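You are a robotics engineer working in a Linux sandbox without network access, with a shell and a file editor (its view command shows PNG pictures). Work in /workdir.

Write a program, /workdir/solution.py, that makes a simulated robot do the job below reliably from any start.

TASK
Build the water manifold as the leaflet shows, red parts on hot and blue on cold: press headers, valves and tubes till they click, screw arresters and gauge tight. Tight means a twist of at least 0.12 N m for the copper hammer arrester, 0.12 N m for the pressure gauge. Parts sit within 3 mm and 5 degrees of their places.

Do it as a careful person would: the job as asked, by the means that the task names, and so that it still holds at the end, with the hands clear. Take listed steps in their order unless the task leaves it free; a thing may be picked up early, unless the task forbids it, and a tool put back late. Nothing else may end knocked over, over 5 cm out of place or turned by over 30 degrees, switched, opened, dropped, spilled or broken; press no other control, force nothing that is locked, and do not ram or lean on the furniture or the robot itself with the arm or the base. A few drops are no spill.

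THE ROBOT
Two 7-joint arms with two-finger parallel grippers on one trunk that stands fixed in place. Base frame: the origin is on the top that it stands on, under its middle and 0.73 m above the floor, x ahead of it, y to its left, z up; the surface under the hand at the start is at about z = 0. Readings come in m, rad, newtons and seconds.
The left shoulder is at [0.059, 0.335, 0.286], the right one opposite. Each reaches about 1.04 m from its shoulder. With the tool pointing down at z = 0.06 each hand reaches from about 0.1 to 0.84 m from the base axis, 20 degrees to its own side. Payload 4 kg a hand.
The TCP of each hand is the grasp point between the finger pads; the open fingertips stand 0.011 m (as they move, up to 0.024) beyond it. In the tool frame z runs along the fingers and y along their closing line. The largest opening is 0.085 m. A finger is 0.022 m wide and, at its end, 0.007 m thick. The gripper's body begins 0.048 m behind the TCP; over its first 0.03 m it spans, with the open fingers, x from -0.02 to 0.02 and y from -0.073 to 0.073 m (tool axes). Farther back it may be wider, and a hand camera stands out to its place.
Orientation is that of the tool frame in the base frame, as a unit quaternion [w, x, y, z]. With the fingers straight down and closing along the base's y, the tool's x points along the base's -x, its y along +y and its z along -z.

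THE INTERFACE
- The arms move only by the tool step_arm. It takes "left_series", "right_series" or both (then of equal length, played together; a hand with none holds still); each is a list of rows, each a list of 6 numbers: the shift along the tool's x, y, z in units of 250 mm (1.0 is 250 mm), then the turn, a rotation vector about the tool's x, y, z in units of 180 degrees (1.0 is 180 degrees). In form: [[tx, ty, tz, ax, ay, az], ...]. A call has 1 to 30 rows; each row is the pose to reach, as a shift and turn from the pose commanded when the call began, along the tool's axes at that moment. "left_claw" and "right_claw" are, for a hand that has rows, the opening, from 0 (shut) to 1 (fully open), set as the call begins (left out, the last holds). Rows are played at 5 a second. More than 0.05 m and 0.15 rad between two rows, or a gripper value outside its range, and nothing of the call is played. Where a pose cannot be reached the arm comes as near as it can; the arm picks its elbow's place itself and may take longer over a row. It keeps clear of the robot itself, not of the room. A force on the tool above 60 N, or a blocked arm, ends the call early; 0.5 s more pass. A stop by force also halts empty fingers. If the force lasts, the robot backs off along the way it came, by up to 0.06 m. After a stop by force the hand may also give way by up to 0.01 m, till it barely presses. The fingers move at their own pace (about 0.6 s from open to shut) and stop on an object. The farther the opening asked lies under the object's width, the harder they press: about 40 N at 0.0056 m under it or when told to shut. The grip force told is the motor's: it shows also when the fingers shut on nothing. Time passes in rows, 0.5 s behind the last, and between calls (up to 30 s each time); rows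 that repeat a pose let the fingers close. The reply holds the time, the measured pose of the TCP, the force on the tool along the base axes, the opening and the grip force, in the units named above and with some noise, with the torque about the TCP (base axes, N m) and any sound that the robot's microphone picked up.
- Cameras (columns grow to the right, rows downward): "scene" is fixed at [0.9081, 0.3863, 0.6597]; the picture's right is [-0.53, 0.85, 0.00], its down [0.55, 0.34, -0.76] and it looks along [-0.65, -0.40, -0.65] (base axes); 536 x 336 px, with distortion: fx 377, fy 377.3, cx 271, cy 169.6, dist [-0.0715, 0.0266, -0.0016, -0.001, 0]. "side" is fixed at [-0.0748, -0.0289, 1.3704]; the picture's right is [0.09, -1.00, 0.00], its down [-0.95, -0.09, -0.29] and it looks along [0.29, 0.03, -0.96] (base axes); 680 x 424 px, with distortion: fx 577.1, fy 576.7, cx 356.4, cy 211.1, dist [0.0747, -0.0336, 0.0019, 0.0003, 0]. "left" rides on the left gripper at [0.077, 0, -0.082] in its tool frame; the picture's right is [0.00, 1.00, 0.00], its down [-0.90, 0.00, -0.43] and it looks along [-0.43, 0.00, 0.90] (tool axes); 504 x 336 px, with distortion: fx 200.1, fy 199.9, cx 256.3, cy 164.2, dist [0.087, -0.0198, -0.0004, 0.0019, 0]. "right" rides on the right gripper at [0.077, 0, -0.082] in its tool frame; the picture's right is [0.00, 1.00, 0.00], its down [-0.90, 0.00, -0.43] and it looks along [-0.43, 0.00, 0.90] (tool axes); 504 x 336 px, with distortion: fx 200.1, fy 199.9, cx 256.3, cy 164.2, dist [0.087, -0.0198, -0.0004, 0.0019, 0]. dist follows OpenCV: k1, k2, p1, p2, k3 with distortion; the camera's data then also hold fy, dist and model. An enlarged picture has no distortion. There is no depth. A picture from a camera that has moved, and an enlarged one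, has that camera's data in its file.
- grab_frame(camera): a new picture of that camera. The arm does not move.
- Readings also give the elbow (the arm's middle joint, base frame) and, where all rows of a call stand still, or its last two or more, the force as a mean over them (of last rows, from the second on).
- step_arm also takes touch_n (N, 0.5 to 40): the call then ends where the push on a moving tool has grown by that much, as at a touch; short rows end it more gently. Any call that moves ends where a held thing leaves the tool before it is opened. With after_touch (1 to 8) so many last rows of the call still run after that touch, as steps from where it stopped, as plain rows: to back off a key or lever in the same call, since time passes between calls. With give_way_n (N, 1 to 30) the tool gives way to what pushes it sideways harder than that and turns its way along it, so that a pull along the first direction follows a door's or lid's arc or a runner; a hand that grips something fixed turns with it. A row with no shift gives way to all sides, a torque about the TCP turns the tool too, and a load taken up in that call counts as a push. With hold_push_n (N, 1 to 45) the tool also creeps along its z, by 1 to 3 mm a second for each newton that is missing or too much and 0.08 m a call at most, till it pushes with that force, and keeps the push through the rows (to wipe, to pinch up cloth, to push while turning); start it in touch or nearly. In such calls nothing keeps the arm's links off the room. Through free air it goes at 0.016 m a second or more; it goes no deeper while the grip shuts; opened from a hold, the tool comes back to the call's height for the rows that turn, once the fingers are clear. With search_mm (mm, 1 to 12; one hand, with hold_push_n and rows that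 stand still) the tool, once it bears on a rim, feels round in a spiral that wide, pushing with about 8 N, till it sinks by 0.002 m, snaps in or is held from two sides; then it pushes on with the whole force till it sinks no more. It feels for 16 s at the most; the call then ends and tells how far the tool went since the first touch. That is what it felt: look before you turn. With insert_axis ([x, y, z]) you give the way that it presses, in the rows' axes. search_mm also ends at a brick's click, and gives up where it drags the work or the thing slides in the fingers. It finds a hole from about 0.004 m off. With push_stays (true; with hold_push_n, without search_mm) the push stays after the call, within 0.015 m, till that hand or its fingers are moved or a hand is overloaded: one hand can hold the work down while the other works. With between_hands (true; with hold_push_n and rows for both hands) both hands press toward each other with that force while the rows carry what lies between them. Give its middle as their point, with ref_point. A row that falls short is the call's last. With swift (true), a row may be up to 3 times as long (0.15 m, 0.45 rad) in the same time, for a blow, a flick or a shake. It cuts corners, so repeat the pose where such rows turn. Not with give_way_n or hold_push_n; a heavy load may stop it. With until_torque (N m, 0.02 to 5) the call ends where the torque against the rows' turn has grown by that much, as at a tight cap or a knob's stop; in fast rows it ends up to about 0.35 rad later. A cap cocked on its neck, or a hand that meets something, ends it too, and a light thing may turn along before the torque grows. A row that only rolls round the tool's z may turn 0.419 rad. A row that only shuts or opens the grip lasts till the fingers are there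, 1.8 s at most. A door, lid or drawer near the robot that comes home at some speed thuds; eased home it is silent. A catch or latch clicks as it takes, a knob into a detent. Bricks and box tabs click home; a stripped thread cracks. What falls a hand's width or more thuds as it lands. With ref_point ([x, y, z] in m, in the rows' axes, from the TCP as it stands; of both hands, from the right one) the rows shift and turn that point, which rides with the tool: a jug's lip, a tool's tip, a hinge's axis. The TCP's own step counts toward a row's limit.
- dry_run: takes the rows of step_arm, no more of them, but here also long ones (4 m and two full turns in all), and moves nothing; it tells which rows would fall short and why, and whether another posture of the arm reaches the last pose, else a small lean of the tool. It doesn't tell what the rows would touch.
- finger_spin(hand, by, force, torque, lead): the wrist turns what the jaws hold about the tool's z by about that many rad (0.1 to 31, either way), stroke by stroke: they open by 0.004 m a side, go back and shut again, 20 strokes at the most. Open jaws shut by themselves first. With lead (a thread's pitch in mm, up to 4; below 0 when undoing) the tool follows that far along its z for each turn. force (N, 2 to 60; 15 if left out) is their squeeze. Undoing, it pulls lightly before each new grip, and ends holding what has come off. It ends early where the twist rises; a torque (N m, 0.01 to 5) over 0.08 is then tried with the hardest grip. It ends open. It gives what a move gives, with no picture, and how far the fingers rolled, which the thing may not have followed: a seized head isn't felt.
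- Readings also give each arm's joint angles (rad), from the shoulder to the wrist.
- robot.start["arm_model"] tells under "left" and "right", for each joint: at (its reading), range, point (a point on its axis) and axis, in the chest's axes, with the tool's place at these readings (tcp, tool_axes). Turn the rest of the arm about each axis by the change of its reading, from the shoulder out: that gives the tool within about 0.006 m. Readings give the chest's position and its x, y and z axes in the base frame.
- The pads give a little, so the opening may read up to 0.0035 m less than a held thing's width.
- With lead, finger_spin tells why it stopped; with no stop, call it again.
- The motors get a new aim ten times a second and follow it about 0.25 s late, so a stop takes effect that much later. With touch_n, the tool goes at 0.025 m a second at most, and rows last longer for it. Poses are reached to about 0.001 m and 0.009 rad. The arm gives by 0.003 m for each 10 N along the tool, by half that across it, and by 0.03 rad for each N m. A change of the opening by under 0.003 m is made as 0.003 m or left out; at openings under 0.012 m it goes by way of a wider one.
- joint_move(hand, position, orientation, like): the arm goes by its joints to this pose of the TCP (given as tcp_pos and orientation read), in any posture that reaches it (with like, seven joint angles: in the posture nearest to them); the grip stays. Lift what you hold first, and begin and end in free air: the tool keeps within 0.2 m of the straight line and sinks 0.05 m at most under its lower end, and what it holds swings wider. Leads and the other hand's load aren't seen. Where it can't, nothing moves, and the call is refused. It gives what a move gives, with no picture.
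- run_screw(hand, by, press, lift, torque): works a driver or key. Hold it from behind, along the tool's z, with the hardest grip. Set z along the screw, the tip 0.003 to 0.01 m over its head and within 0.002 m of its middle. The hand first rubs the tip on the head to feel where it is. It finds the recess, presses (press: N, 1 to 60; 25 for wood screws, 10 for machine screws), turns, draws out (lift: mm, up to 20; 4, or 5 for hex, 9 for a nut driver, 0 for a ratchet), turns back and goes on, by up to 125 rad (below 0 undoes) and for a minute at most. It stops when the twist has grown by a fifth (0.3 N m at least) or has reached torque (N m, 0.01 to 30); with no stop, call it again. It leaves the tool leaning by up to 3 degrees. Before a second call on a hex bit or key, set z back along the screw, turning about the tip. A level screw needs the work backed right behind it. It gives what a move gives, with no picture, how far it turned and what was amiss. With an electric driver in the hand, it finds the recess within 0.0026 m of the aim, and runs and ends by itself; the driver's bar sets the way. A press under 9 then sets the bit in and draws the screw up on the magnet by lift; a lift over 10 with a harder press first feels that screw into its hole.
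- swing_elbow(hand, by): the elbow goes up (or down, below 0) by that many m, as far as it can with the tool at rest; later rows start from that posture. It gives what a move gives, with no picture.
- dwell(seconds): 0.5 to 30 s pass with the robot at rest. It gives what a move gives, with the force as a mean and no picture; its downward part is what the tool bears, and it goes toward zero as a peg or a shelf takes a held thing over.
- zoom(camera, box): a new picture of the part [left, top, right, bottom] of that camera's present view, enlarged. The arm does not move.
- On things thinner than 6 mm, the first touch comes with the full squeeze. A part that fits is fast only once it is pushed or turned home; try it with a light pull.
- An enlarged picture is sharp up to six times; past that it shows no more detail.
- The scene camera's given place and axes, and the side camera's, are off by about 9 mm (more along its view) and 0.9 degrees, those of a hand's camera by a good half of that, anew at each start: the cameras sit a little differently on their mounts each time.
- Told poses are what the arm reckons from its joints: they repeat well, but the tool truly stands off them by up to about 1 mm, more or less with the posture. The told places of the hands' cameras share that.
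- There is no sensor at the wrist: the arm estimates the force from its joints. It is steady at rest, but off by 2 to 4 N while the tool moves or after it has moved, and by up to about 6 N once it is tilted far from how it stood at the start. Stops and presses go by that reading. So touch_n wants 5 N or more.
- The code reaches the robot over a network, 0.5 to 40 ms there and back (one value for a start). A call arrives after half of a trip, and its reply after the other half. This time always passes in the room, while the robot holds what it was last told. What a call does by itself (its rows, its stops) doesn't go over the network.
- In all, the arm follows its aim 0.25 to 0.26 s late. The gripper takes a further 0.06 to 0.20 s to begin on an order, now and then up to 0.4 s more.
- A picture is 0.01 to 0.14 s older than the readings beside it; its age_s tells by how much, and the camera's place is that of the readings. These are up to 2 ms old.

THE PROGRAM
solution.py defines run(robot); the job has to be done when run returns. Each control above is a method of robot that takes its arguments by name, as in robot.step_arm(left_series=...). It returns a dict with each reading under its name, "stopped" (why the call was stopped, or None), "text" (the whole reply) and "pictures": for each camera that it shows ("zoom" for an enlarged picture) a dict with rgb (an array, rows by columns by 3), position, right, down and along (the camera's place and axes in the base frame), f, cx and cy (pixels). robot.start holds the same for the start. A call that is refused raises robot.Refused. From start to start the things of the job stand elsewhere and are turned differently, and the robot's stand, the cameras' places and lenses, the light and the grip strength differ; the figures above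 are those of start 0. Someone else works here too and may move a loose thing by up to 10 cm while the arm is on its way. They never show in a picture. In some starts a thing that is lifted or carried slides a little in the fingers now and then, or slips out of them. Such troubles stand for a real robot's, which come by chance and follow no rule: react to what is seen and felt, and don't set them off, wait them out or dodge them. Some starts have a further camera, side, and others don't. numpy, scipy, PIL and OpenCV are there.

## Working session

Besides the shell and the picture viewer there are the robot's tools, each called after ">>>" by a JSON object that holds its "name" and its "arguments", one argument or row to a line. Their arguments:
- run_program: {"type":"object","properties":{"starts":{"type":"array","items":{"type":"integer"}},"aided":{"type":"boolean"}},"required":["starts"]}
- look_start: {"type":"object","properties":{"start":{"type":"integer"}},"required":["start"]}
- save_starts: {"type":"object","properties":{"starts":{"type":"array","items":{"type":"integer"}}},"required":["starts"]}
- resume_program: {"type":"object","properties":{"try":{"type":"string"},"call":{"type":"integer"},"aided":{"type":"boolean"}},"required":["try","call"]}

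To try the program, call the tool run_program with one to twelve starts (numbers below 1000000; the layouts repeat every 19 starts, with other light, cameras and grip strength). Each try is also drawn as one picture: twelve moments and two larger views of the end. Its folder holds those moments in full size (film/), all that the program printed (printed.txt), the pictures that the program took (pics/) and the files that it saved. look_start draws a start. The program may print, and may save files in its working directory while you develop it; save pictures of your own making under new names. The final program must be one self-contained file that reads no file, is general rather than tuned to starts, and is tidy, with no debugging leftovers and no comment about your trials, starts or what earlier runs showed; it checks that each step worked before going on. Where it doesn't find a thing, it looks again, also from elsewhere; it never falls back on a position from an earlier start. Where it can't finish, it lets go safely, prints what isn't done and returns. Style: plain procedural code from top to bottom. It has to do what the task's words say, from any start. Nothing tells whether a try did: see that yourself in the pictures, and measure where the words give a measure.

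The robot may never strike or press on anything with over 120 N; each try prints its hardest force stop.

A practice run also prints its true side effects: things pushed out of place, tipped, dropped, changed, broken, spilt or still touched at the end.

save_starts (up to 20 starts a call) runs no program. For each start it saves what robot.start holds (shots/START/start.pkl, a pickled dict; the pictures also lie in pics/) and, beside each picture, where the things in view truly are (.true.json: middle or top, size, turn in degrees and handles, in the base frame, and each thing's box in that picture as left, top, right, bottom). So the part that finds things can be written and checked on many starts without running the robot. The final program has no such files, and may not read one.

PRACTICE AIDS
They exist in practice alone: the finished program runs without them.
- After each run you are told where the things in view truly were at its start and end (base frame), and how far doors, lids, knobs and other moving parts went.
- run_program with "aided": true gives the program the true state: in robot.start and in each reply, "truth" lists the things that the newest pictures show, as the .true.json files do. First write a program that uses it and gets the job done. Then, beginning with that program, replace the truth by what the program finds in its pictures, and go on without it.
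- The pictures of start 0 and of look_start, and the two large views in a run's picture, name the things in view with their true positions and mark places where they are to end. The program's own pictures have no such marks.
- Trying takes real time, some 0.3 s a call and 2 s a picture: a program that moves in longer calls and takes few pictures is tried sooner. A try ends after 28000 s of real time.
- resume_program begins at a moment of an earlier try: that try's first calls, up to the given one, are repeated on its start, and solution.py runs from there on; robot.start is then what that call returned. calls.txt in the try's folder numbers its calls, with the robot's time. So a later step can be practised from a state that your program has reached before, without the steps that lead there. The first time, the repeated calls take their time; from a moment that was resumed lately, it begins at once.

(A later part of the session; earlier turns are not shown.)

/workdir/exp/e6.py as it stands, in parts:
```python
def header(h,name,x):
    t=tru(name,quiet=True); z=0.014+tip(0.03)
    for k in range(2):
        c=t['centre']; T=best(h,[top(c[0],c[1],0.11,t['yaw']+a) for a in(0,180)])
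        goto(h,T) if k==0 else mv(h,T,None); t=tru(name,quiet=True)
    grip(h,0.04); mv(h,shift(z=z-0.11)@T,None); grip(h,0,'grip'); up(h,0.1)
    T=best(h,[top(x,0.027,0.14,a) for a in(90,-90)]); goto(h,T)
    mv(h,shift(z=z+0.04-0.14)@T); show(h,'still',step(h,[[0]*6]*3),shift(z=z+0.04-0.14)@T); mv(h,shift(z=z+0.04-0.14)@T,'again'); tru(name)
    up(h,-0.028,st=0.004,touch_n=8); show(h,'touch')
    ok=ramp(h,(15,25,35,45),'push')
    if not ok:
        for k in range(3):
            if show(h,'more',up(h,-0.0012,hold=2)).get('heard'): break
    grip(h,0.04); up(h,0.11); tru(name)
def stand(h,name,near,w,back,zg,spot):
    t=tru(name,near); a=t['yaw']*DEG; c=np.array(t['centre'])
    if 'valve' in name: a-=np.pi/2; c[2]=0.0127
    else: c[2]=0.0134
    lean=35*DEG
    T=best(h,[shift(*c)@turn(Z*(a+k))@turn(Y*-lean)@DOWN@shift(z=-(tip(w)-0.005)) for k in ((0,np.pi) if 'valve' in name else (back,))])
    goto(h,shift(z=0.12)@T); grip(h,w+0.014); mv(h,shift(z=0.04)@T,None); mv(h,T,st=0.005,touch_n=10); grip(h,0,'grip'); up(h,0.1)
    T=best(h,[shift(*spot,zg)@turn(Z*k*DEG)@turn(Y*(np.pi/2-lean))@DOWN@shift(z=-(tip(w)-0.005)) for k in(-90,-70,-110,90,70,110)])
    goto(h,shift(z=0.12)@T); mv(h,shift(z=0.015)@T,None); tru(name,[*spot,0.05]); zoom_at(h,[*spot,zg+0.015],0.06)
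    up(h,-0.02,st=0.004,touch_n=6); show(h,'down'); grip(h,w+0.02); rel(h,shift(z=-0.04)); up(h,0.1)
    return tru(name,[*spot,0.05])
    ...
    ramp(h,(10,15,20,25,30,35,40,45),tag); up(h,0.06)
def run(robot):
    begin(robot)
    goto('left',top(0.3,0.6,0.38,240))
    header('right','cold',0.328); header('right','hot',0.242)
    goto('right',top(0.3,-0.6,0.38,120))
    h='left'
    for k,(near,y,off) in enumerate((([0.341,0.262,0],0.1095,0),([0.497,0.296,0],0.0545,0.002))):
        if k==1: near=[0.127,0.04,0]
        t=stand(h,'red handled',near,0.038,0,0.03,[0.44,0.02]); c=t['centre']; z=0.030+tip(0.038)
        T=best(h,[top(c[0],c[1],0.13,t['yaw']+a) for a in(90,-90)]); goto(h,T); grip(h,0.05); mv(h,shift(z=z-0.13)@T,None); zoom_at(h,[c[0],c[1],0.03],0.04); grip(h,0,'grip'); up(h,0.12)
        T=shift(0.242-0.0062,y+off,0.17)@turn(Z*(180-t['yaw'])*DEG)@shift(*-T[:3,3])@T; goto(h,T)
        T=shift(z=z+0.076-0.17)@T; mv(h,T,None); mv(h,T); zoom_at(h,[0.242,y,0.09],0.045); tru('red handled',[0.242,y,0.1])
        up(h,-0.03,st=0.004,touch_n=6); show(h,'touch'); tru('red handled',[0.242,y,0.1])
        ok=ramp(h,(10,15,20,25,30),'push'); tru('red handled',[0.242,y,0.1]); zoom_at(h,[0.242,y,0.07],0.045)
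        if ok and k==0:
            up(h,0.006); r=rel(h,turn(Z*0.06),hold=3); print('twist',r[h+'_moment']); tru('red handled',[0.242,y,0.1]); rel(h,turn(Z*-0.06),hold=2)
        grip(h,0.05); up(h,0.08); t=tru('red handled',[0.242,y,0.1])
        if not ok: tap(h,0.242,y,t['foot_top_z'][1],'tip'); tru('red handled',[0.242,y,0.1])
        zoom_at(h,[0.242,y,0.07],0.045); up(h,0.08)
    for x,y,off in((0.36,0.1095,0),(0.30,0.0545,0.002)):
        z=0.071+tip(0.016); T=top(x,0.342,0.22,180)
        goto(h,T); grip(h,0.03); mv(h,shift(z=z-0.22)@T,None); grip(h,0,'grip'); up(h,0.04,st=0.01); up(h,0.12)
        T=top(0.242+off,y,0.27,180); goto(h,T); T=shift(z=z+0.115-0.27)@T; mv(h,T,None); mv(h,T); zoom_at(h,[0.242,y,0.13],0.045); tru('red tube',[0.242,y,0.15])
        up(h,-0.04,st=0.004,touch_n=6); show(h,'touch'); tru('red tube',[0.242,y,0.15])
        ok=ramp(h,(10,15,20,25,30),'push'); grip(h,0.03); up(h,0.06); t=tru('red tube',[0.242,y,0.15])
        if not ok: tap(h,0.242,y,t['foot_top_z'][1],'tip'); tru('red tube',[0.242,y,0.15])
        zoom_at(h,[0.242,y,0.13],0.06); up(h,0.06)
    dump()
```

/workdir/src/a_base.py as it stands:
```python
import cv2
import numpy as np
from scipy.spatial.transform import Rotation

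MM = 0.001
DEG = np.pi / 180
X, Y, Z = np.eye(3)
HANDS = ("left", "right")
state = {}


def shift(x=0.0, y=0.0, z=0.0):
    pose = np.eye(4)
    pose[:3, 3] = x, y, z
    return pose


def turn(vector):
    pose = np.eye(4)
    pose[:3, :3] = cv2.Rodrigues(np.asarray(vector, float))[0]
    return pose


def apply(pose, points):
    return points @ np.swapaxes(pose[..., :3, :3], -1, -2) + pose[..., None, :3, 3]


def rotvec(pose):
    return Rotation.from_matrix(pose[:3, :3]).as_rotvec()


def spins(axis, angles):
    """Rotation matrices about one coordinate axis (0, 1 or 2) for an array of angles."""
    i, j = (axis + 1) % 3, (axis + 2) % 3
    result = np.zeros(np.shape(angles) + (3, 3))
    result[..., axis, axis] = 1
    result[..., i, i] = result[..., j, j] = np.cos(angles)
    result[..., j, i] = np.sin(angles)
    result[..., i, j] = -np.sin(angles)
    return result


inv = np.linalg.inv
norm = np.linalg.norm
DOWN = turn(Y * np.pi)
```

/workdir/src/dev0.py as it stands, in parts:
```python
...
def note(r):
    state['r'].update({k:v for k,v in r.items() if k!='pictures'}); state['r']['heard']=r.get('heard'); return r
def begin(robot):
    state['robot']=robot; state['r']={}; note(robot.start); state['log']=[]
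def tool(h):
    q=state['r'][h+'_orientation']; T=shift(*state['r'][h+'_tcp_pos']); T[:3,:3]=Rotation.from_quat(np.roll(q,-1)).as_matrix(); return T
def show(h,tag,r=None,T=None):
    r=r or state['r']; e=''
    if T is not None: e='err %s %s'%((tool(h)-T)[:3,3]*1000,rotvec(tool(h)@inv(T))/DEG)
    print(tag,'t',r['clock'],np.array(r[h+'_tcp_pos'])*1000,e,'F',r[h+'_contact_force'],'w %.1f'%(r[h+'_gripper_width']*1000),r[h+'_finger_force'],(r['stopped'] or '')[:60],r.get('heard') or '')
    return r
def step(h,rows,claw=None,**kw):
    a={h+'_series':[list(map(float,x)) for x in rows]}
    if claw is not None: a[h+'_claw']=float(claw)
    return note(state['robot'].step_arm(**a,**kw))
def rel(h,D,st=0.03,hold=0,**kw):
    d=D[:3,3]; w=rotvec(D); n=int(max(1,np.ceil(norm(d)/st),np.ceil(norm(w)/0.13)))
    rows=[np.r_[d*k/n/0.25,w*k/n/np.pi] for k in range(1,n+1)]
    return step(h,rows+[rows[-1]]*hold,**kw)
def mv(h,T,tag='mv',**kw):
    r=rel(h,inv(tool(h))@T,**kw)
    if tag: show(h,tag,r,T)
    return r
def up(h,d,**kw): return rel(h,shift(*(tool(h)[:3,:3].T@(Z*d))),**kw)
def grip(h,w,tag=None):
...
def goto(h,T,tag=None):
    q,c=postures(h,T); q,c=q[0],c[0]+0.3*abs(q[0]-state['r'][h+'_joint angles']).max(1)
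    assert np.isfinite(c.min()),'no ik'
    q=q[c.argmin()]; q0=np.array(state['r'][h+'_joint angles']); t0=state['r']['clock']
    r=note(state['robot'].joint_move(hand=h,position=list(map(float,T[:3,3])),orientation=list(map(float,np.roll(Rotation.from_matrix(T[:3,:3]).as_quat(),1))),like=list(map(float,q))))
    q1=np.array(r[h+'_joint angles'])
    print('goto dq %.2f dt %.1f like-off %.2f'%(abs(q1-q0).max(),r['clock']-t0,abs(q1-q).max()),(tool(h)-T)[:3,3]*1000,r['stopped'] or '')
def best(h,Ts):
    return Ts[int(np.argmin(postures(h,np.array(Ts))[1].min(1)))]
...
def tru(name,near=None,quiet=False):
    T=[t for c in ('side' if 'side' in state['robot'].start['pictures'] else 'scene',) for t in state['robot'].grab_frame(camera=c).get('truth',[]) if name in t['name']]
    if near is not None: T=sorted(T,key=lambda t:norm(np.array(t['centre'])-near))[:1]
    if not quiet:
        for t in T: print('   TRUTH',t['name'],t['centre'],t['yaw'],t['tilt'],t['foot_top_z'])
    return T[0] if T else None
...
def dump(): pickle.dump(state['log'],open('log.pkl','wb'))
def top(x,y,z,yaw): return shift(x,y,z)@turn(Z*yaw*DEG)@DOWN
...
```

>>> {"name": "run_program", "arguments": {
  "starts": [0,38],
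  "aided": true
}}

```text
start 0: the program crashed; ended at 174 s after 105 calls; force stops 2, the hardest at 79 N; side effects: none; picture: runs/009_start0/film.png
truly, at the start (base frame, m): hot water header middle [0.403, 0.028, 0.026], turned -85.0 degrees; cold water header middle [0.464, -0.006, 0.026], turned -91.0 degrees; copper hammer arrester middle [0.442, 0.195, 0.014], turned 163.0 degrees; copper hammer arrester middle [0.459, -0.339, 0.014], turned 33.0 degrees; pressure gauge middle [0.466, -0.203, 0.024], turned -47.0 degrees; blue handled valve middle [0.147, -0.116, 0.011], turned 0.0 degrees; blue handled valve middle [0.302, -0.165, 0.012], turned 56.0 degrees; blue handled valve middle [0.324, -0.369, 0.011], turned -10.0 degrees; red handled valve middle [0.127, 0.04, 0.011], turned 13.0 degrees; red handled valve middle [0.341, 0.262, 0.011], turned 71.0 degrees; red handled valve middle [0.497, 0.296, 0.011], turned -77.0 degrees; red tube middle [0.24, 0.342, 0.051], turned -90.0 degrees; red tube middle [0.3, 0.342, 0.051], turned -90.0 degrees; red tube middle [0.36, 0.342, 0.051], turned -90.0 degrees; blue tube middle [0.24, -0.288, 0.051], turned -90.0 degrees; blue tube middle [0.3, -0.288, 0.051], turned -90.0 degrees
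truly, at the end (base frame, m): hot water header middle [0.243, 0.027, 0.044], turned 90.0 degrees; cold water header middle [0.328, 0.027, 0.044], turned -90.0 degrees; copper hammer arrester middle [0.442, 0.195, 0.014], turned 163.0 degrees; copper hammer arrester middle [0.459, -0.339, 0.014], turned 33.0 degrees; pressure gauge middle [0.466, -0.203, 0.024], turned -47.0 degrees; blue handled valve middle [0.147, -0.116, 0.011], turned 0.0 degrees; blue handled valve middle [0.302, -0.165, 0.012], turned 56.0 degrees; blue handled valve middle [0.324, -0.369, 0.011], turned -10.0 degrees; red handled valve middle [0.127, 0.04, 0.011], turned 13.0 degrees; red handled valve middle [0.334, 0.267, 0.011], turned 70.0 degrees; red handled valve middle [0.497, 0.296, 0.011], turned -77.0 degrees; red tube middle [0.24, 0.342, 0.051], turned -90.0 degrees; red tube middle [0.3, 0.342, 0.051], turned -90.0 degrees; red tube middle [0.36, 0.342, 0.051], turned -90.0 degrees; blue tube middle [0.24, -0.288, 0.051], turned -90.0 degrees; blue tube middle [0.3, -0.288, 0.051], turned -90.0 degrees
 F [-0.7, 0.9, 10.1] w 0.0 30.0  
push15 t 146.3 [236.6 110.3  87.1]  F [-1.6, 1.4, 15.0] w 0.0 30.3  
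push20 t 147.8 [236.5 110.3  87. ]  F [-2.3, 2.4, 20.7] w 0.0 30.1  
push25 t 149.4 [236.5 110.2  87. ]  F [-2.5, 2.8, 23.6] w 0.0 29.4  
push30 t 150.9 [236.5 110.1  86.9]  F [-3.1, 3.7, 29.3] w 0.0 29.6  
   TRUTH red handled valve [0.127, 0.04, 0.011] 13.0 90 [-0.007, 0.028]
   TRUTH red handled valve [0.127, 0.04, 0.011] 13.0 90 [-0.007, 0.028]
tap t 159.0 [240.8 108.3  86.8]  F [-1.0, 1.0, 5.5] w 0.0 29.8 stopped in row 2 (left hand): the force on the tool changed  
tip10 t 160.6 [240.8 108.3  86.7]  F [-1.7, 1.7, 10.8] w 0.0 30.1  
tip15 t 162.1 [240.8 108.2  86.7]  F [-1.9, 2.2, 13.8] w 0.0 29.8  
tip20 t 163.7 [240.8 108.2  86.7]  F [-2.5, 3.2, 19.3] w 0.0 29.8  
tip25 t 165.2 [240.8 108.2  86.7]  F [-3.0, 4.0, 24.9] w 0.0 30.2  
tip30 t 166.7 [240.8 108.2  86.7]  F [-3.3, 4.5, 27.7] w 0.0 30.1  
tip35 t 168.3 [240.8 108.2  86.6]  F [-3.9, 5.7, 35.4] w 0.0 30.1  
tip40 t 169.8 [240.8 108.2  86.7]  F [-4.2, 6.3, 38.8] w 0.0 29.8  
tip45 t 171.4 [240.8 108.2  86.6]  F [-4.6, 7.3, 44.4] w 0.0 30.4  
   TRUTH red handled valve [0.127, 0.04, 0.011] 13.0 90 [-0.007, 0.028]
   TRUTH red handled valve [0.127, 0.04, 0.011] 13.0 90 [-0.007, 0.028]
Traceback (most recent call last):
  File "solution.py", line 203, in run
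    t=stand(h,'red handled',near,0.038,0,0.03,[0.44,0.02]); c=t['centre']; z=0.030+tip(0.038)
  File "solution.py", line 187, in stand
    goto(h,shift(z=0.12)@T); grip(h,w+0.014); mv(h,shift(z=0.04)@T,None); mv(h,T,st=0.005,touch_n=10); grip(h,0,'grip'); up(h,0.1)
    ~~~~^^^^^^^^^^^^^^^^^^^
  File "solution.py", line 135, in goto
    r=note(state['robot'].joint_move(hand=h,position=list(map(float,T[:3,3])),orientation=list(map(float,np.roll(Rotation.from_matrix(T[:3,:3]).as_quat(),1))),like=list(map(float,q))))
           ~~~~~~~~~~~~~~~~~~~~~~~~~^^^^^^^^^^^^^^^^^^^^^^^^^^^^^^^^^^^^^^^^^^^^^^^^^^^^^^^^^^^^^^^^^^^^^^^^^^^^^^^^^^^^^^^^^^^^^^^^^^^^^^^^^^^^^^^^^^^^^^^^^^^^^^^^^^^^^^^^^^^^^^^^^^^
Refused: it found no way there; nothing moved

start 38: the program crashed; ended at 174 s after 105 calls; force stops 2, the hardest at 84 N; side effects: none; picture: runs/009_start38/film.png
truly, at the start (base frame, m): hot water header middle [0.403, 0.028, 0.026], turned -85.0 degrees; cold water header middle [0.464, -0.006, 0.026], turned -91.0 degrees; copper hammer arrester middle [0.442, 0.195, 0.014], turned 163.0 degrees; copper hammer arrester middle [0.459, -0.339, 0.014], turned 33.0 degrees; pressure gauge middle [0.466, -0.203, 0.024], turned -47.0 degrees; blue handled valve middle [0.147, -0.116, 0.011], turned 0.0 degrees; blue handled valve middle [0.302, -0.165, 0.012], turned 56.0 degrees; blue handled valve middle [0.324, -0.369, 0.011], turned -10.0 degrees; red handled valve middle [0.127, 0.04, 0.011], turned 13.0 degrees; red handled valve middle [0.341, 0.262, 0.011], turned 71.0 degrees; red handled valve middle [0.497, 0.296, 0.011], turned -77.0 degrees; red tube middle [0.24, 0.342, 0.051], turned -90.0 degrees; red tube middle [0.3,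 0.342, 0.051], turned -90.0 degrees; red tube middle [0.36, 0.342, 0.051], turned -90.0 degrees; blue tube middle [0.24, -0.288, 0.051], turned -90.0 degrees; blue tube middle [0.3, -0.288, 0.051], turned -90.0 degrees
truly, at the end (base frame, m): hot water header middle [0.242, 0.027, 0.044], turned 90.0 degrees; cold water header middle [0.328, 0.027, 0.044], turned -90.0 degrees; copper hammer arrester middle [0.442, 0.195, 0.014], turned 163.0 degrees; copper hammer arrester middle [0.459, -0.339, 0.014], turned 33.0 degrees; pressure gauge middle [0.466, -0.203, 0.024], turned -47.0 degrees; blue handled valve middle [0.147, -0.116, 0.011], turned 0.0 degrees; blue handled valve middle [0.302, -0.165, 0.012], turned 56.0 degrees; blue handled valve middle [0.324, -0.369, 0.011], turned -10.0 degrees; red handled valve middle [0.127, 0.04, 0.011], turned 13.0 degrees; red handled valve middle [0.346, 0.263, 0.011], turned 71.0 degrees; red handled valve middle [0.497, 0.296, 0.011], turned -77.0 degrees; red tube middle [0.24, 0.342, 0.051], turned -90.0 degrees; red tube middle [0.3, 0.342, 0.051], turned -90.0 degrees; red tube middle [0.36, 0.342, 0.051], turned -90.0 degrees; blue tube middle [0.24, -0.288, 0.051], turned -90.0 degrees; blue tube middle [0.3, -0.288, 0.051], turned -90.0 degrees
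  F [-2.2, 1.0, 10.0] w 0.0 31.6  
push15 t 144.7 [236.2 108.9  87.2]  F [-1.5, 1.1, 14.6] w 0.0 31.5  
push20 t 146.2 [236.1 108.9  87.1]  F [-2.2, 1.9, 20.1] w 0.0 31.5  
push25 t 147.7 [236.1 108.9  87.1]  F [-2.6, 2.7, 25.9] w 0.0 30.9  
push30 t 149.2 [236.1 108.8  87.1]  F [-2.9, 3.5, 28.8] w 0.0 31.9  
   TRUTH red handled valve [0.127, 0.04, 0.011] 13.0 90 [-0.007, 0.028]
   TRUTH red handled valve [0.127, 0.04, 0.011] 13.0 90 [-0.007, 0.028]
tap t 158.9 [239.4 109.5  86.9]  F [-0.2, 1.0, 5.2] w 0.0 31.3 stopped in row 2 (left hand): the force on the tool changed  
tip10 t 160.4 [239.4 109.5  86.8]  F [-0.6, 1.4, 8.0] w 0.0 32.2  
tip15 t 162.0 [239.4 109.5  86.8]  F [-1.3, 2.1, 13.7] w 0.0 32.2  
tip20 t 163.5 [239.4 109.5  86.8]  F [-2.0, 2.8, 19.3] w 0.0 32.1  
tip25 t 165.0 [239.4 109.5  86.8]  F [-2.7, 3.8, 24.8] w 0.0 32.2  
tip30 t 166.5 [239.4 109.5  86.7]  F [-3.0, 4.4, 27.7] w 0.0 31.8  
tip35 t 168.1 [239.4 109.4  86.7]  F [-3.6, 5.2, 33.5] w 0.0 31.8  
tip40 t 169.6 [239.4 109.4  86.7]  F [-7.0, 5.4, 39.5] w 0.0 31.9  
tip45 t 171.1 [239.4 109.4  86.7]  F [-7.9, 5.8, 45.5] w 0.0 31.7  
   TRUTH red handled valve [0.127, 0.04, 0.011] 13.0 90 [-0.007, 0.028]
   TRUTH red handled valve [0.127, 0.04, 0.011] 13.0 90 [-0.007, 0.028]
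Traceback (most recent call last):
  File "solution.py", line 203, in run
    t=stand(h,'red handled',near,0.038,0,0.03,[0.44,0.02]); c=t['centre']; z=0.030+tip(0.038)
  File "solution.py", line 187, in stand
    goto(h,shift(z=0.12)@T); grip(h,w+0.014); mv(h,shift(z=0.04)@T,None); mv(h,T,st=0.005,touch_n=10); grip(h,0,'grip'); up(h,0.1)
    ~~~~^^^^^^^^^^^^^^^^^^^
  File "solution.py", line 135, in goto
    r=note(state['robot'].joint_move(hand=h,position=list(map(float,T[:3,3])),orientation=list(map(float,np.roll(Rotation.from_matrix(T[:3,:3]).as_quat(),1))),like=list(map(float,q))))
           ~~~~~~~~~~~~~~~~~~~~~~~~~^^^^^^^^^^^^^^^^^^^^^^^^^^^^^^^^^^^^^^^^^^^^^^^^^^^^^^^^^^^^^^^^^^^^^^^^^^^^^^^^^^^^^^^^^^^^^^^^^^^^^^^^^^^^^^^^^^^^^^^^^^^^^^^^^^^^^^^^^^^^^^^^^^^
Refused: it found no way there; nothing moved
```

```bash
cd /workdir; cut -c1-190 runs/009_start0/printed.txt | head -42; echo; grep -n "push\|more\|goto" runs/009_start38/printed.txt | cut -c1-150 | head -20; grep -n joint_move runs/009_start0/calls.txt | cut -c1-200
```

```text
goto dq 2.68 dt 8.4 like-off 0.06 [-0.5  0.2  0.1] 
goto dq 4.59 dt 14.0 like-off 0.03 [-0.1 -0.4 -0.1] 
grip t 26.9 [463.5  -5.6  38.1]  F [0.2, 1.9, 2.2] w 30.1 40.2  
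goto dq 0.33 dt 1.6 like-off 0.01 [-0.2  0.7  0.4] 
mv t 30.9 [328.4  26.6  77.6] err [ 0.4 -0.4 -0.2] [0.1 0.1 0. ] F [0.7, 1.4, -1.1] w 30.1 39.9  
still t 32.1 [328.3  26.5  77.6] err [ 0.3 -0.5 -0.2] [-0.   0.2  0. ] F [0.6, 1.8, -1.1] w 30.1 39.7  
again t 32.8 [327.8  26.   77.9] err [-0.2 -1.   0.1] [ 0.3 -0.3  0. ] F [0.6, 2.3, -0.7] w 30.1 39.5  
   TRUTH cold water header [0.329, 0.026, 0.065] -90.0 0 [0.039, 0.091]
touch t 34.9 [327.4  27.3  57.2]  F [-0.1, 1.2, -0.2] w 30.1 40.0 stopped in row 7 (right hand): the force on the tool changed 
push15 t 36.4 [327.6  27.4  57.1]  F [-3.0, 0.2, 14.1] w 30.1 39.9  
push25 t 38.0 [327.6  27.6  56.8]  F [-3.6, -4.9, 21.3] w 30.1 39.7  
push35 t 39.5 [327.2  27.1  55.8]  F [-8.1, -5.7, 33.4] w 30.1 39.9  snap
   TRUTH cold water header [0.328, 0.027, 0.044] -90.0 0 [0.018, 0.069]
goto dq 3.04 dt 9.6 like-off 0.02 [ 0.1 -0.2 -0.2] 
grip t 55.6 [403.6  28.   37.4]  F [2.7, 0.7, 0.5] w 30.1 39.9  
goto dq 3.18 dt 9.8 like-off 0.02 [0.  0.7 0.3] 
mv t 68.2 [242.2  25.8  76.9] err [ 0.2 -1.2 -0.9] [ 0.2 -0.   0. ] F [0.4, 0.9, -0.2] w 30.1 40.0  
still t 69.4 [242.2  26.1  77.4] err [ 0.2 -0.9 -0.4] [ 0.3 -0.   0.2] F [0.5, 0.9, 0.0] w 30.1 40.3  
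again t 70.1 [241.   27.4  78.2] err [-1.   0.4  0.4] [-0.2 -0.2  0. ] F [0.1, -0.4, 0.0] w 30.1 39.8  
   TRUTH hot water header [0.242, 0.026, 0.066] 90.0 0 [0.04, 0.092]
touch t 72.3 [241.6  28.   56.5]  F [-0.3, 1.7, 0.5] w 30.1 40.1 stopped in row 8 (right hand): the force on the tool changed 
push15 t 73.9 [241.8  28.4  56.4]  F [-1.0, 1.2, 11.7] w 30.1 39.7  
push25 t 75.4 [241.7  28.5  55. ]  F [-1.2, -1.7, 21.5] w 30.1 39.7  
push35 t 77.0 [241.8  28.5  54.9]  F [-4.0, -4.0, 33.6] w 30.1 39.3  
push45 t 78.5 [241.8  28.6  54.7]  F [-5.2, -6.2, 43.1] w 30.1 39.8  
more t 79.6 [241.8  28.6  54.6]  F [-5.3, -6.9, 44.9] w 30.1 39.7  
more t 80.8 [241.5  29.3  51. ]  F [-4.2, -5.0, 41.5] w 30.1 40.0  
more t 81.9 [241.5  29.3  51. ]  F [-5.3, -5.0, 44.6] w 30.1 39.3  
   TRUTH hot water header [0.242, 0.027, 0.045] 90.0 0 [0.019, 0.07]
goto dq 2.28 dt 7.3 like-off 0.03 [-0.4  0.   0.1] 
   TRUTH red handled valve [0.341, 0.262, 0.011] 71.0 90 [-0.007, 0.028]
goto dq 1.26 dt 4.0 like-off 0.02 [-0.5 -0.4  0. ] 
mv t 101.1 [337.2 252.1  46.6] err [-0.5 -0.2 18.5] [-0.2  0.2 -0.2] F [-0.2, -1.4, 0.4] w 52.5 1.3 stopped in row 7 (left hand): the force on the tool changed  
grip t 102.6 [337.1 252.2  49.8]  F [0.9, -1.5, 7.4] w 0.0 30.5  
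goto dq 2.69 dt 8.5 like-off 0.03 [-0.3 -0.2 -0.1] 
   TRUTH red handled valve [0.334, 0.267, 0.011] 70.0 90 [-0.007, 0.028]
down t 115.3 [435.4   5.7  35.3]  F [1.0, -0.2, -0.9] w 0.0 31.7  
   TRUTH red handled valve [0.334, 0.267, 0.011] 70.0 90 [-0.007, 0.028]
goto dq 2.14 dt 7.0 like-off 0.04 [ 0.5 -0.1  0.3] 
grip t 130.0 [332.9 266.7  52.8]  F [0.5, -0.6, 0.9] w 0.0 29.9  
goto dq 2.51 dt 7.9 like-off 0.01 [ 0.4  0.6 -0.2] 
mv t 140.9 [236.5 110.  128.1] err [ 0.7  0.5 -0.8] [-0.2 -0.3 -0.2] F [-0.4, -0.9, 2.1] w 0.0 30.4  

1:goto dq 2.76 dt 8.6 like-off 0.04 [ 0.  -0.3 -0.1] 
2:goto dq 4.67 dt 14.2 like-off 0.02 [ 0.  -0.7 -0.2] 
4:goto dq 0.32 dt 1.6 like-off 0.01 [-0.2 -0.5 -0.1] 
10:push15 t 36.7 [327.7  26.9  56.6]  F [-3.4, -2.9, 10.6] w 30.1 41.9  
11:push25 t 38.2 [327.9  27.1  56.4]  F [-3.3, -4.2, 19.3] w 30.1 41.9  
12:push35 t 39.7 [327.5  26.4  55.6]  F [-7.1, -9.9, 32.8] w 30.1 41.8  snap
14:goto dq 3.05 dt 9.6 like-off 0.02 [-0.1  0.3  0.3] 
16:goto dq 3.16 dt 9.8 like-off 0.02 [0.4 0.1 0.1] 
22:push15 t 74.1 [241.4  25.9  61.6]  F [-0.2, -5.0, 13.1] w 30.1 41.5  
23:push25 t 75.6 [241.7  25.6  61.2]  F [-1.6, -8.0, 22.4] w 30.1 41.7  
24:push35 t 77.1 [241.7  25.5  61. ]  F [-2.8, -9.7, 32.1] w 30.1 41.8  
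25:push45 t 78.6 [242.1  26.7  52.1]  F [-3.3, -9.7, 35.1] w 30.1 41.8  
26:more t 79.8 [242.1  26.7  52. ]  F [-3.4, -10.2, 36.8] w 30.1 42.4  
27:more t 80.9 [242.1  26.7  52. ]  F [-3.7, -11.2, 40.2] w 30.1 42.3  
28:more t 82.0 [242.1  26.7  52. ]  F [-4.1, -11.7, 42.3] w 30.1 41.7  
30:goto dq 2.27 dt 7.3 like-off 0.02 [-0.2  0.5 -0.3] 
32:goto dq 1.17 dt 3.7 like-off 0.01 [-0.2 -0.3  0.3] 
35:goto dq 2.67 dt 8.5 like-off 0.03 [ 0.3 -0.3 -0.5] 
39:goto dq 2.14 dt 6.9 like-off 0.07 [0.4 0.1 0. ] 
41:goto dq 2.48 dt 7.8 like-off 0.02 [-0.1 -0.3 -0.5] 
1:1 8.4 s joint_move
3:3 22.4 s joint_move
11:11 29.8 s joint_move
24:24 51.8 s joint_move
32:32 66.9 s joint_move
48:48 92.9 s joint_move
50:50 96.9 s joint_move
56:56 112.0 s joint_move
65:65 126.0 s joint_move
71:71 139.2 s joint_move
```

View /workdir/runs/009_start0/film.png

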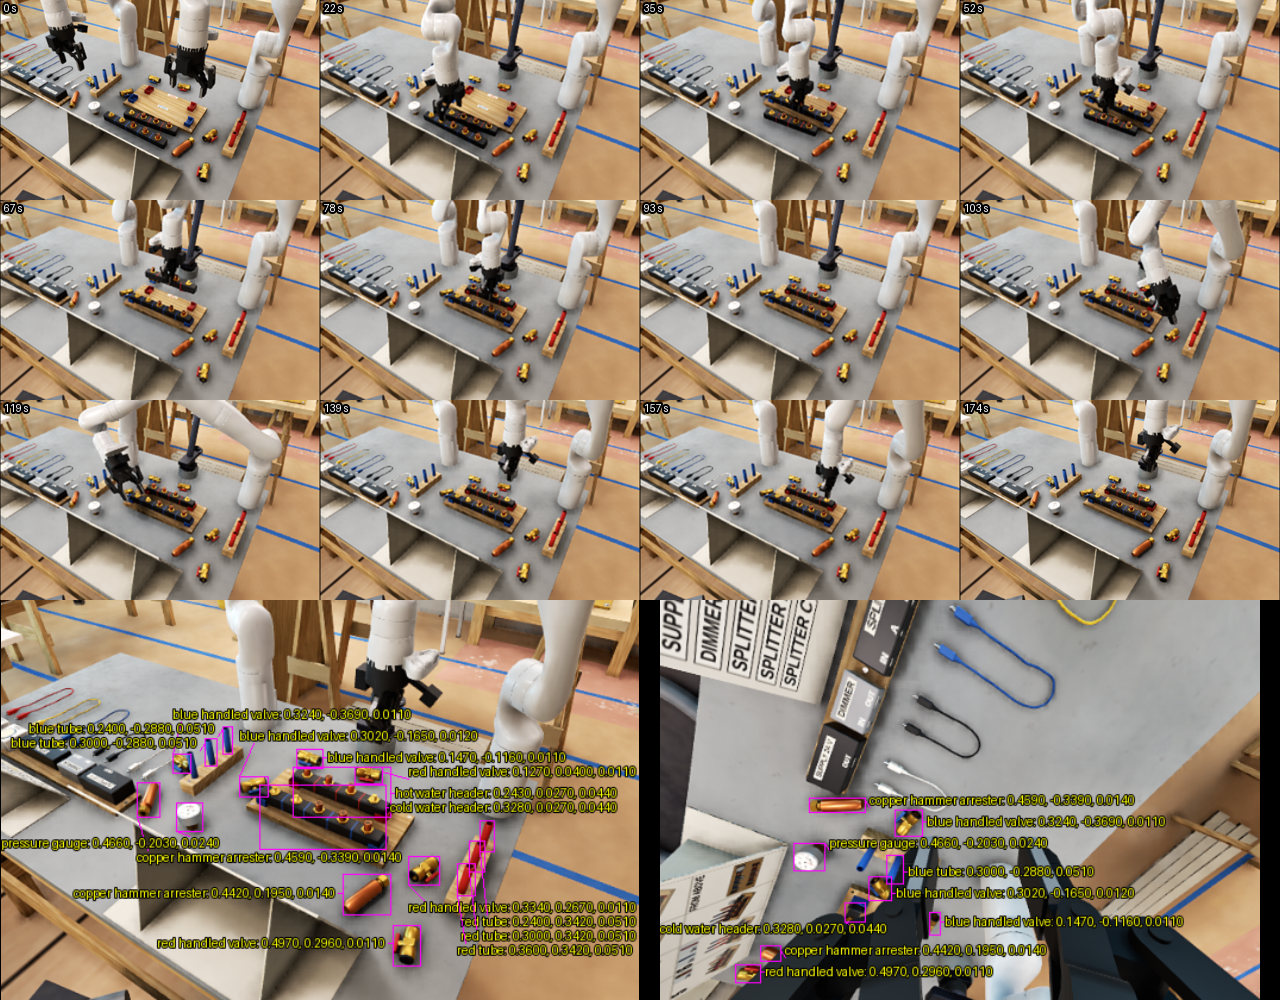

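```bash
cd /workdir; grep grip runs/009_start38/printed.txt | head -2 | cut -c1-100
python - <<'E'
s=open('src/dev0.py').read()
s=s.replace("state['log']=[]","state['log']=[]; state['aim']={h:None for h in HANDS}")
s=s.replace("""    return note(state['robot'].step_arm(**a,**kw))""","""    r=note(state['robot'].step_arm(**a,**kw)); A=state['aim'][h]; x=np.array(rows[-1],float)
    state['aim'][h]=None if A is None or r['stopped'] or 'hold_push_n' in kw else A@shift(*x[:3]*0.25)@turn(x[3:]*np.pi)
    return r""")
s=s.replace("r=rel(h,inv(tool(h))@T,**kw)","r=rel(h,inv(tool(h) if state['aim'][h] is None else state['aim'][h])@T,**kw)")
s=s.replace("def up(h,d,**kw): return rel(h,shift(*(tool(h)[:3,:3].T@(Z*d))),**kw)","def up(h,d,**kw): return rel(h,shift(*((tool(h) if state['aim'][h] is None else state['aim'][h])[:3,:3].T@(Z*d))),**kw)")
s=s.replace("    q1=np.array(r[h+'_joint angles'])\n","    q1=np.array(r[h+'_joint angles']); state['aim'][h]=T\n")
s=s.replace("    print('goto dq","    if tag: print('goto dq")
open('src/dev0.py','w').write(s)
s=open('exp/e6.py').read()
s=s.replace("if 'valve' in name","if 'handled' in name")
s=s.replace("T=best(h,[top(x,0.027,0.14,a) for a in(90,-90)]); goto(h,T)","T=shift(x,0.027,0.14)@turn(Z*(-90-t['yaw'])*DEG)@shift(*-T[:3,3])@T; goto(h,T)")
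s=s.replace("T=best(h,[top(c[0],c[1],0.11,t['yaw']+a) for a in(0,180)])","T=top(c[0],c[1],0.11,t['yaw']+180)")
s=s.replace("; show(h,'still',step(h,[[0]*6]*3),shift(z=z+0.04-0.14)@T); mv(h,shift(z=z+0.04-0.14)@T,'again'); tru(name)","")
s=s.replace("if k==1: near=[0.127,0.04,0]","if k==1: near=[0.147,-0.116,0]; h='right'; goto('left',top(0.3,0.6,0.38,240))")
s=s.replace("t=stand(h,'red handled'","t=stand(h,'handled'").replace("tru('red handled'","tru('handled'")
s=s.replace("    for x,y,off in((0.36","    goto('right',top(0.3,-0.6,0.38,120)); h='left'\n    for x,y,off in((0.36")
s=s.replace("if k==1: near=[0.147,-0.116,0]","if k==1: near=[0.302,-0.165,0]")
s=s.replace("    dump()","""    t=stand(h,'arrester',[0.442,0.195,0],0.027,state.get('back',0),0.05,[0.44,0.02]); dump()""")
s=s.replace("def run(robot):\n    begin(robot)","def run(robot):\n    try: job(robot)\n    finally: dump(); print('.\\n'*1300)\ndef job(robot):\n    begin(robot)")
s=s.replace("    t=stand(h,'arrester',[0.442,0.195,0],0.027,state.get('back',0),0.05,[0.44,0.02]); dump()\n","")
open('exp/e6.py','w').write(s)
E
cat src/a_base.py src/b_kin.py src/dev0.py exp/e6.py > solution.py; tail -32 solution.py | head -12
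```

```text
grip t 27.0 [464.   -6.1  37.6]  F [0.0, 0.1, 1.7] w 30.1 41.6  
grip t 56.3 [403.1  27.7  37.5]  F [-0.1, 0.3, 0.0] w 30.1 41.9  
    ramp(h,(10,15,20,25,30,35,40,45),tag); up(h,0.06)
def run(robot):
    try: job(robot)
    finally: dump(); print('.\n'*1300)
def job(robot):
    begin(robot)
    goto('left',top(0.3,0.6,0.38,240))
    header('right','cold',0.328); header('right','hot',0.242)
    goto('right',top(0.3,-0.6,0.38,120))
    h='left'
    for k,(near,y,off) in enumerate((([0.341,0.262,0],0.1095,0),([0.497,0.296,0],0.0545,0.002))):
        if k==1: near=[0.302,-0.165,0]; h='right'; goto('left',top(0.3,0.6,0.38,240))
```

>>> {"name": "run_program", "arguments": {
  "starts": [0],
  "aided": true
}}

```text
start 0: the program ran to its end; ended at 314 s after 223 calls; force stops 4, the hardest at 93 N; side effects: none; picture: runs/010_start0/film.png
truly, at the start (base frame, m): hot water header middle [0.403, 0.028, 0.026], turned -85.0 degrees; cold water header middle [0.464, -0.006, 0.026], turned -91.0 degrees; copper hammer arrester middle [0.442, 0.195, 0.014], turned 163.0 degrees; copper hammer arrester middle [0.459, -0.339, 0.014], turned 33.0 degrees; pressure gauge middle [0.466, -0.203, 0.024], turned -47.0 degrees; blue handled valve middle [0.147, -0.116, 0.011], turned 0.0 degrees; blue handled valve middle [0.302, -0.165, 0.012], turned 56.0 degrees; blue handled valve middle [0.324, -0.369, 0.011], turned -10.0 degrees; red handled valve middle [0.127, 0.04, 0.011], turned 13.0 degrees; red handled valve middle [0.341, 0.262, 0.011], turned 71.0 degrees; red handled valve middle [0.497, 0.296, 0.011], turned -77.0 degrees; red tube middle [0.24, 0.342, 0.051], turned -90.0 degrees; red tube middle [0.3, 0.342,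 0.051], turned -90.0 degrees; red tube middle [0.36, 0.342, 0.051], turned -90.0 degrees; blue tube middle [0.24, -0.288, 0.051], turned -90.0 degrees; blue tube middle [0.3, -0.288, 0.051], turned -90.0 degrees
truly, at the end (base frame, m): hot water header middle [0.242, 0.027, 0.044], turned -90.0 degrees; cold water header middle [0.328, 0.027, 0.044], turned -90.0 degrees; copper hammer arrester middle [0.442, 0.195, 0.014], turned 163.0 degrees; copper hammer arrester middle [0.459, -0.339, 0.014], turned 33.0 degrees; pressure gauge middle [0.466, -0.203, 0.024], turned -47.0 degrees; blue handled valve middle [0.147, -0.116, 0.011], turned 0.0 degrees; blue handled valve middle [0.185, -0.026, 0.018], turned 7.0 degrees; blue handled valve middle [0.324, -0.369, 0.011], turned -10.0 degrees; red handled valve middle [0.123, 0.038, 0.011], turned 10.0 degrees; red handled valve middle [0.165, 0.027, 0.011], turned 172.0 degrees; red handled valve middle [0.497, 0.296, 0.011], turned -77.0 degrees; red tube middle [0.24, 0.342, 0.051], turned -90.0 degrees; red tube middle [0.245, 0.054, 0.114], turned -90.0 degrees; red tube middle [0.243, 0.109, 0.114], turned -90.0 degrees; blue tube middle [0.24, -0.288, 0.051], turned -90.0 degrees; blue tube middle [0.3, -0.288, 0.051], turned -90.0 degrees

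.
.
.
.
.
.
.
.
.
.
.
.
.
.
.
.
.
.
.
.
.
.
.
.
.
.
.
.
.
.
.
.
.
.
.
.
.
.
.
.
.
.
.
.
.
.
.
.
.
.
.
.
.
.
.
.
.
.
.
.
.
.
.
.
.
.
.
.
.
.
.
.
.
.
.
.
.
.
.
.
.
.
.
.
.
.
.
.
.
.
.
.
.
.
.
.
.
.
.
.
.
.
.
.
.
.
.
.
.
.
.
.
.
.
.
.
.
.
.
.
.
.
.
.
.
.
.
.
.
.
.
.
.
.
.
.
.
.
.
.
.
.
.
.
.
.
.
.
.
.
.
.
.
.
.
.
.
.
.
.
.
.
.
.
.
.
.
.
.
.
.
.
.
.
.
.
.
.
.
.
.
.
.
.
.
.
.
.
.
.
.
.
.
.
.
.
.
.
.
.
.
.
.
.
.
.
.
.
.
.
.
.
.
.
.
.
.
.
.
.
.
.
.
.
.
.
.
.
.
.
.
.
.
.
.
.
.
.
.
.
.
.
.
.
.
.
.
.
.
.
.
.
.
.
.
.
.
.
.
.
.
.
.
.
.
.
.
.
.
.
.
.
.
.
.
.
.
.
.
.
.
.
.
.
.
.
.
.
.
.
.
.
.
.
.
.
.
.
.
.
.
.
.
.
.
.
.
.
.
.
.
.
.
.
.
.
.
.
.
.
.
.
.
.
.
.
.
.
.
.
.
.
.
.
.
.
.
.
.
.
.
.
.
.
.
.
.
.
.
.
.
.
.
.
.
.
.
.
.
.
.
.
.
.
.
.
.
.
.
.
.
.
.
.
.
.
.
.
.
.
.
.
.
.
.
.
.
.
.
.
.
.
.
.
.
.
.
.
.
.
.
.
.
.
.
.
.
.
.
.
.
.
.
.
.
.
.
.
.
.
.
.
.
.
.
.
.
.
.
.
.
.
.
.
.
.
.
.
.
.
.
.
.
.
.
.
.
.
.
.
.
.
.
.
.
.
.
.
.
.
.
.
.
.
.
.
.
.
.
.
.
.
.
.
.
.
.
.
.
.
.
.
.
.
.
.
.
.
.
.
.
.
.
.
.
.
.
.
.
.
.
.
.
.
.
.
.
.
.
.
.
.
.
.
.
.
.
.
.
.
.
.
.
.
.
.
.
.
.
.
.
.
.
.
.
.
.
.
.
.
.
.
.
.
.
.
.
.
.
.
.
.
.
.
.
.
.
.
.
.
.
.
.
.
.
.
.
.
.
.
.
.
.
.
.
.
.
.
.
.
.
.
.
.
.
.
.
.
.
.
.
.
.
.
.
.
.
.
.
.
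.
.
.
.
.
.
.
.
.
.
.
.
.
.
.
.
.
.
.
.
.
.
.
.
.
.
.
.
.
.
.
.
.
.
.
.
.
.
.
.
.
.
.
.
.
.
.
.
.
.
.
.
.
.
.
.
.
.
.
.
.
.
.
.
.
.
.
.
.
.
.
.
.
.
.
.
.
.
.
.
.
.
.
.
.
.
.
.
.
.
.
.
.
.
.
.
.
.
.
.
.
.
.
.
.
.
.
.
.
.
.
.
.
.
.
.
.
.
.
.
.
.
.
.
.
.
.
.
.
.
.
.
.
.
.
.
.
.
.
.
.
.
.
.
.
.
.
.
.
.
.
.
.
.
.
.
.
.
.
.
.
.
.
.
.
.
.
.
.
.
.
.
.
.
.
.
.
.
.
.
.
.
.
.
.
.
.
.
.
.
.
.
.
.
.
.
.
.
.
.
.
.
.
.
.
.
.
.
.
.
.
.
.
.
.
.
.
.
.
.
.
.
.
.
.
.
.
.
.
.
.
.
.
.
.
.
.
.
.
.
.
.
.
.
.
.
.
.
.
.
.
.
.
.
.
.
.
.
.
.
.
.
.
.
.
.
.
.
.
.
.
.
.
.
.
.
.
.
.
.
.
.
.
.
.
.
.
.
.
.
.
.
.
.
.
.
.
.
.
.
.
.
.
.
.
.
.
.
.
.
.
.
.
.
.
.
.
.
.
.
.
.
.
.
.
.
.
.
.
.
.
.
.
.
.
.
.
.
.
.
.
.
.
.
.
.
.
.
.
.
.
.
.
.
.
.
.
.
.
.
.
.
.
.
.
.
.
.
.
.
.
.
.
.
.
.
.
.
.
.
.
.
.
.
.
.
.
.
.
.
.
.
.
.
.
.
.
.
.
.
.
.
.
.
.
.
.
.
.
.
.
.
.
.
.
.
.
.
.
.
.
.
.
.
.
.
.
.
.
.
.
.
.
.
.
.
.
.
.
.
.
.
.
.
.
.
.
.
.
.
.
.
.
.
.
.
.
.
.
.
.
.
.
.
.
.
.
.
.
.
.
.
.
.
.
.
.
.
.
.
.
.
.
.
.
.
.
.
.
.
.
.
.
.
.
.
.
.
.
.
.
.
.
.
.
.
.
.
.
.
.
.
.
.
.
.
.
.
.
.
.
.
.
.
.
.
.
.
.
.
.
.
.
.
.
.
.
.
.
.
.
.
.
.
.
.
.
.
.
.
.
.
.
.
.
.
.
.
.
.
.
.
.
.
.
.
.
.
.
.
.
.
.
.
.
.
.
.
.
.
.
.
.
.
.
.
.
.
.
.
.
.
.
.
.
.
.
.
.
.
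.
.
.
.
.
.
.
.
.
.
.
.
.
.
.
.
.
.
.
.
.
.
.
.
.
.
.
.
.
.
.
.
.
.
.
.
.
.
.
.
.
.
.
.
.
.
.
.
.
```

```bash
cd /workdir; sed -i "s/; print('.\\\\n'\*1300)//" exp/e6.py; grep -c "1300" exp/e6.py; grep -v '^\.$' runs/010_start0/printed.txt | cut -c1-160 | sed 's/stopped in row/sr/' | sed -n '8,75p'
```

```text
0
grip t 45.9 [403.2  27.9  37.8]  F [-0.7, 1.3, 0.6] w 30.1 40.2  
mv t 50.2 [242.1  26.4  77.4] err [ 0.1 -0.6 -0.4] [-0.2  0.1  0.2] F [-0.2, 0.9, -0.1] w 30.1 39.8  
touch t 52.2 [241.4  26.9  57. ]  F [-0.9, 1.7, 1.0] w 30.1 39.1 sr 7 (right hand): the force on the tool changed 
push15 t 53.8 [241.6  26.9  56.6]  F [-1.5, -0.3, 11.3] w 30.1 39.2  
push25 t 55.3 [241.4  26.6  55.6]  F [-3.5, -5.4, 23.4] w 30.1 39.6  snap
   TRUTH hot water header [0.242, 0.027, 0.044] -90.0 0 [0.018, 0.069]
   TRUTH red handled valve [0.341, 0.262, 0.011] 71.0 90 [-0.007, 0.028]
mv t 73.0 [350.2 258.5  27.4] err [-0.5 -0.2  0. ] [ 0.2 -0.1 -0.3] F [-1.0, -0.7, -1.8] w 52.5 0.1  
grip t 74.1 [350.3 258.6  27.5]  F [-0.5, -0.8, -1.1] w 38.1 39.8  
   TRUTH red handled valve [0.442, 0.022, 0.046] -127.0 1 [0.016, 0.076]
down t 87.9 [435.2   6.1  39.9]  F [0.6, -0.2, 1.8] w 38.1 39.5 sr 5 (left hand): the force on the tool changed  
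   TRUTH red handled valve [0.442, 0.022, 0.03] -127.0 0 [0.0, 0.06]
grip t 101.8 [441.9  21.9  53. ]  F [0.5, 0.0, 0.3] w 25.2 39.8  
mv t 107.7 [235.4 109.2 129. ] err [-0.4 -0.3  0.1] [-0.  -0.   0.2] F [1.0, -0.4, -1.1] w 25.2 39.8  
   TRUTH red handled valve [0.235, 0.109, 0.106] -179.0 0 [0.076, 0.136]
touch t 109.0 [234.6 109.7 122.1]  F [0.3, -0.7, 0.3] w 25.2 40.0 sr 4 (left hand): the force on the tool changed  
   TRUTH red handled valve [0.235, 0.109, 0.099] -179.0 0 [0.069, 0.129]
push10 t 110.6 [235.4 109.4 121.9]  F [-1.6, 0.7, 8.2] w 25.2 40.2  
push15 t 112.2 [235.3 109.4 121.8]  F [-2.3, 1.8, 14.0] w 25.2 39.1  
push20 t 113.7 [235.3 109.4 121.8]  F [-3.2, 2.5, 19.3] w 25.2 40.0  
push25 t 115.2 [235.1 109.  121.7]  F [-4.3, 3.1, 24.8] w 25.2 39.2  
push30 t 116.8 [235.1 107.8 121.3]  F [-6.1, 2.2, 29.9] w 25.2 39.8  
   TRUTH red handled valve [0.235, 0.108, 0.099] -179.0 2 [0.069, 0.13]
   TRUTH red handled valve [0.166, 0.027, 0.011] 173.0 90 [-0.007, 0.028]
tap t 124.7 [241.1 108.4  93. ]  F [0.3, 0.0, 4.1] w 0.0 32.2 sr 2 (left hand): the force on the tool changed  
tip10 t 126.3 [241.1 108.4  93. ]  F [-0.1, 0.7, 9.5] w 0.0 32.3  
tip15 t 127.8 [241.1 108.4  92.9]  F [-0.6, 1.4, 14.9] w 0.0 31.9  
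tip20 t 129.3 [241.1 108.4  92.9]  F [-0.9, 2.0, 18.1] w 0.0 32.0  
tip25 t 130.9 [241.1 108.4  92.8]  F [-1.7, 3.4, 26.5] w 0.0 29.7  
tip30 t 132.4 [241.1 108.4  92.8]  F [-2.0, 3.8, 29.2] w 0.0 29.8  
tip35 t 134.0 [241.1 108.4  92.8]  F [-2.6, 4.8, 35.1] w 0.0 30.5  
tip40 t 135.5 [241.1 108.4  92.8]  F [-2.7, 5.2, 37.8] w 0.0 30.3  
tip45 t 137.1 [241.1 108.4  92.8]  F [-3.5, 6.6, 46.4] w 0.0 29.6  
   TRUTH red handled valve [0.166, 0.027, 0.011] 173.0 90 [-0.007, 0.028]
   TRUTH blue handled valve [0.302, -0.165, 0.012] 56.0 90 [-0.004, 0.027]
mv t 149.7 [ 311.1 -171.2   28.9] err [ 0.6 -0.4  1.5] [ 0.3 -0.2 -0.1] F [-1.1, 2.4, 8.3] w 52.5 0.4  
grip t 151.1 [ 310.5 -170.5   28.1]  F [-3.6, 2.5, 7.4] w 38.5 39.4  
   TRUTH blue handled valve [0.441, 0.018, 0.044] 98.0 2 [0.013, 0.074]
down t 163.9 [434.8  33.8  42.1]  F [0.6, 0.6, -4.4] w 38.5 39.3 sr 5 (right hand): the force on the tool changed 
   TRUTH blue handled valve [0.44, 0.017, 0.03] 98.0 0 [0.0, 0.06]
grip t 175.7 [440.3  16.7  52.5]  F [-0.1, 1.3, 1.1] w 25.2 40.3  
mv t 182.5 [235.2  56.2 129. ] err [-0.6 -0.3  0.1] [ 0.1 -0.1 -0.1] F [-1.3, 2.5, -1.4] w 25.2 39.9  
   TRUTH blue handled valve [0.236, 0.056, 0.107] -180.0 0 [0.076, 0.137]
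touch t 183.9 [236.5  56.8 121.4]  F [0.1, 1.7, 1.6] w 25.2 39.9 sr 4 (right hand): the force on the tool changed 
   TRUTH blue handled valve [0.237, 0.056, 0.099] -180.0 0 [0.069, 0.129]
push10 t 185.5 [236.2  56.8 121.4]  F [-0.7, -0.2, 9.6] w 25.2 39.6  
push15 t 187.1 [236.2  56.9 121.4]  F [-0.6, -1.0, 14.2] w 25.2 39.5  
push20 t 188.6 [236.1  56.9 121.3]  F [0.0, -0.8, 17.5] w 25.2 40.1  
push25 t 190.1 [236.1  57.1 121.3]  F [-0.6, -2.5, 24.0] w 25.2 39.4  
push30 t 191.7 [236.1  57.3 121.3]  F [-1.2, -3.4, 27.9] w 25.2 39.6  
   TRUTH blue handled valve [0.237, 0.057, 0.099] -180.0 0 [0.069, 0.129]
   TRUTH red handled valve [0.165, 0.027, 0.011] 172.0 90 [-0.007, 0.028]
tap t 199.5 [240.1  55.   93.3]  F [-1.3, 0.9, 2.8] w 0.0 31.8 sr 2 (right hand): the force on the tool changed 
tip10 t 201.0 [240.1  55.1  93.2]  F [-2.0, -0.9, 9.3] w 0.0 29.9  
tip15 t 202.6 [240.1  55.1  93.2]  F [-2.4, -2.1, 13.6] w 0.0 29.8  
tip20 t 204.1 [240.1  55.1  93.2]  F [-3.2, -3.6, 19.9] w 0.0 30.1  
tip25 t 205.6 [240.1  55.1  93.2]  F [-3.8, -4.9, 24.3] w 0.0 29.4  
tip30 t 207.2 [240.1  55.1  93.1]  F [-4.2, -6.0, 28.6] w 0.0 29.9  
tip35 t 208.7 [240.1  55.1  93.1]  F [-4.9, -7.7, 34.9] w 0.0 30.0  
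tip40 t 210.2 [240.1  55.1  93.1]  F [-5.3, -8.9, 39.2] w 0.0 29.9  
tip45 t 211.8 [240.1  55.1  93.1]  F [-6.4, -10.5, 45.8] w 0.0 29.8  
   TRUTH red handled valve [0.165, 0.027, 0.011] 172.0 90 [-0.007, 0.028]
grip t 224.7 [359.7 342.2  95.8]  F [-0.2, 0.9, 0.5] w 15.7 39.8  
mv t 233.7 [241.5 109.4 210.7] err [-0.5 -0.1  0. ] [-0.1  0.1  0. ] F [1.5, -0.2, -0.1] w 15.7 40.2  
   TRUTH red tube [0.242, 0.109, 0.166] -90.0 0 [0.121, 0.211]
touch t 236.4 [241.8 109.6 170.8]  F [0.7, 0.1, 1.8] w 15.7 39.7  
   TRUTH red tube [0.243, 0.11, 0.126] -90.0 0 [0.081, 0.171]
push10 t 237.9 [241.9 109.5 161.8]  F [0.9, 0.2, 2.0] w 15.7 40.3  
```

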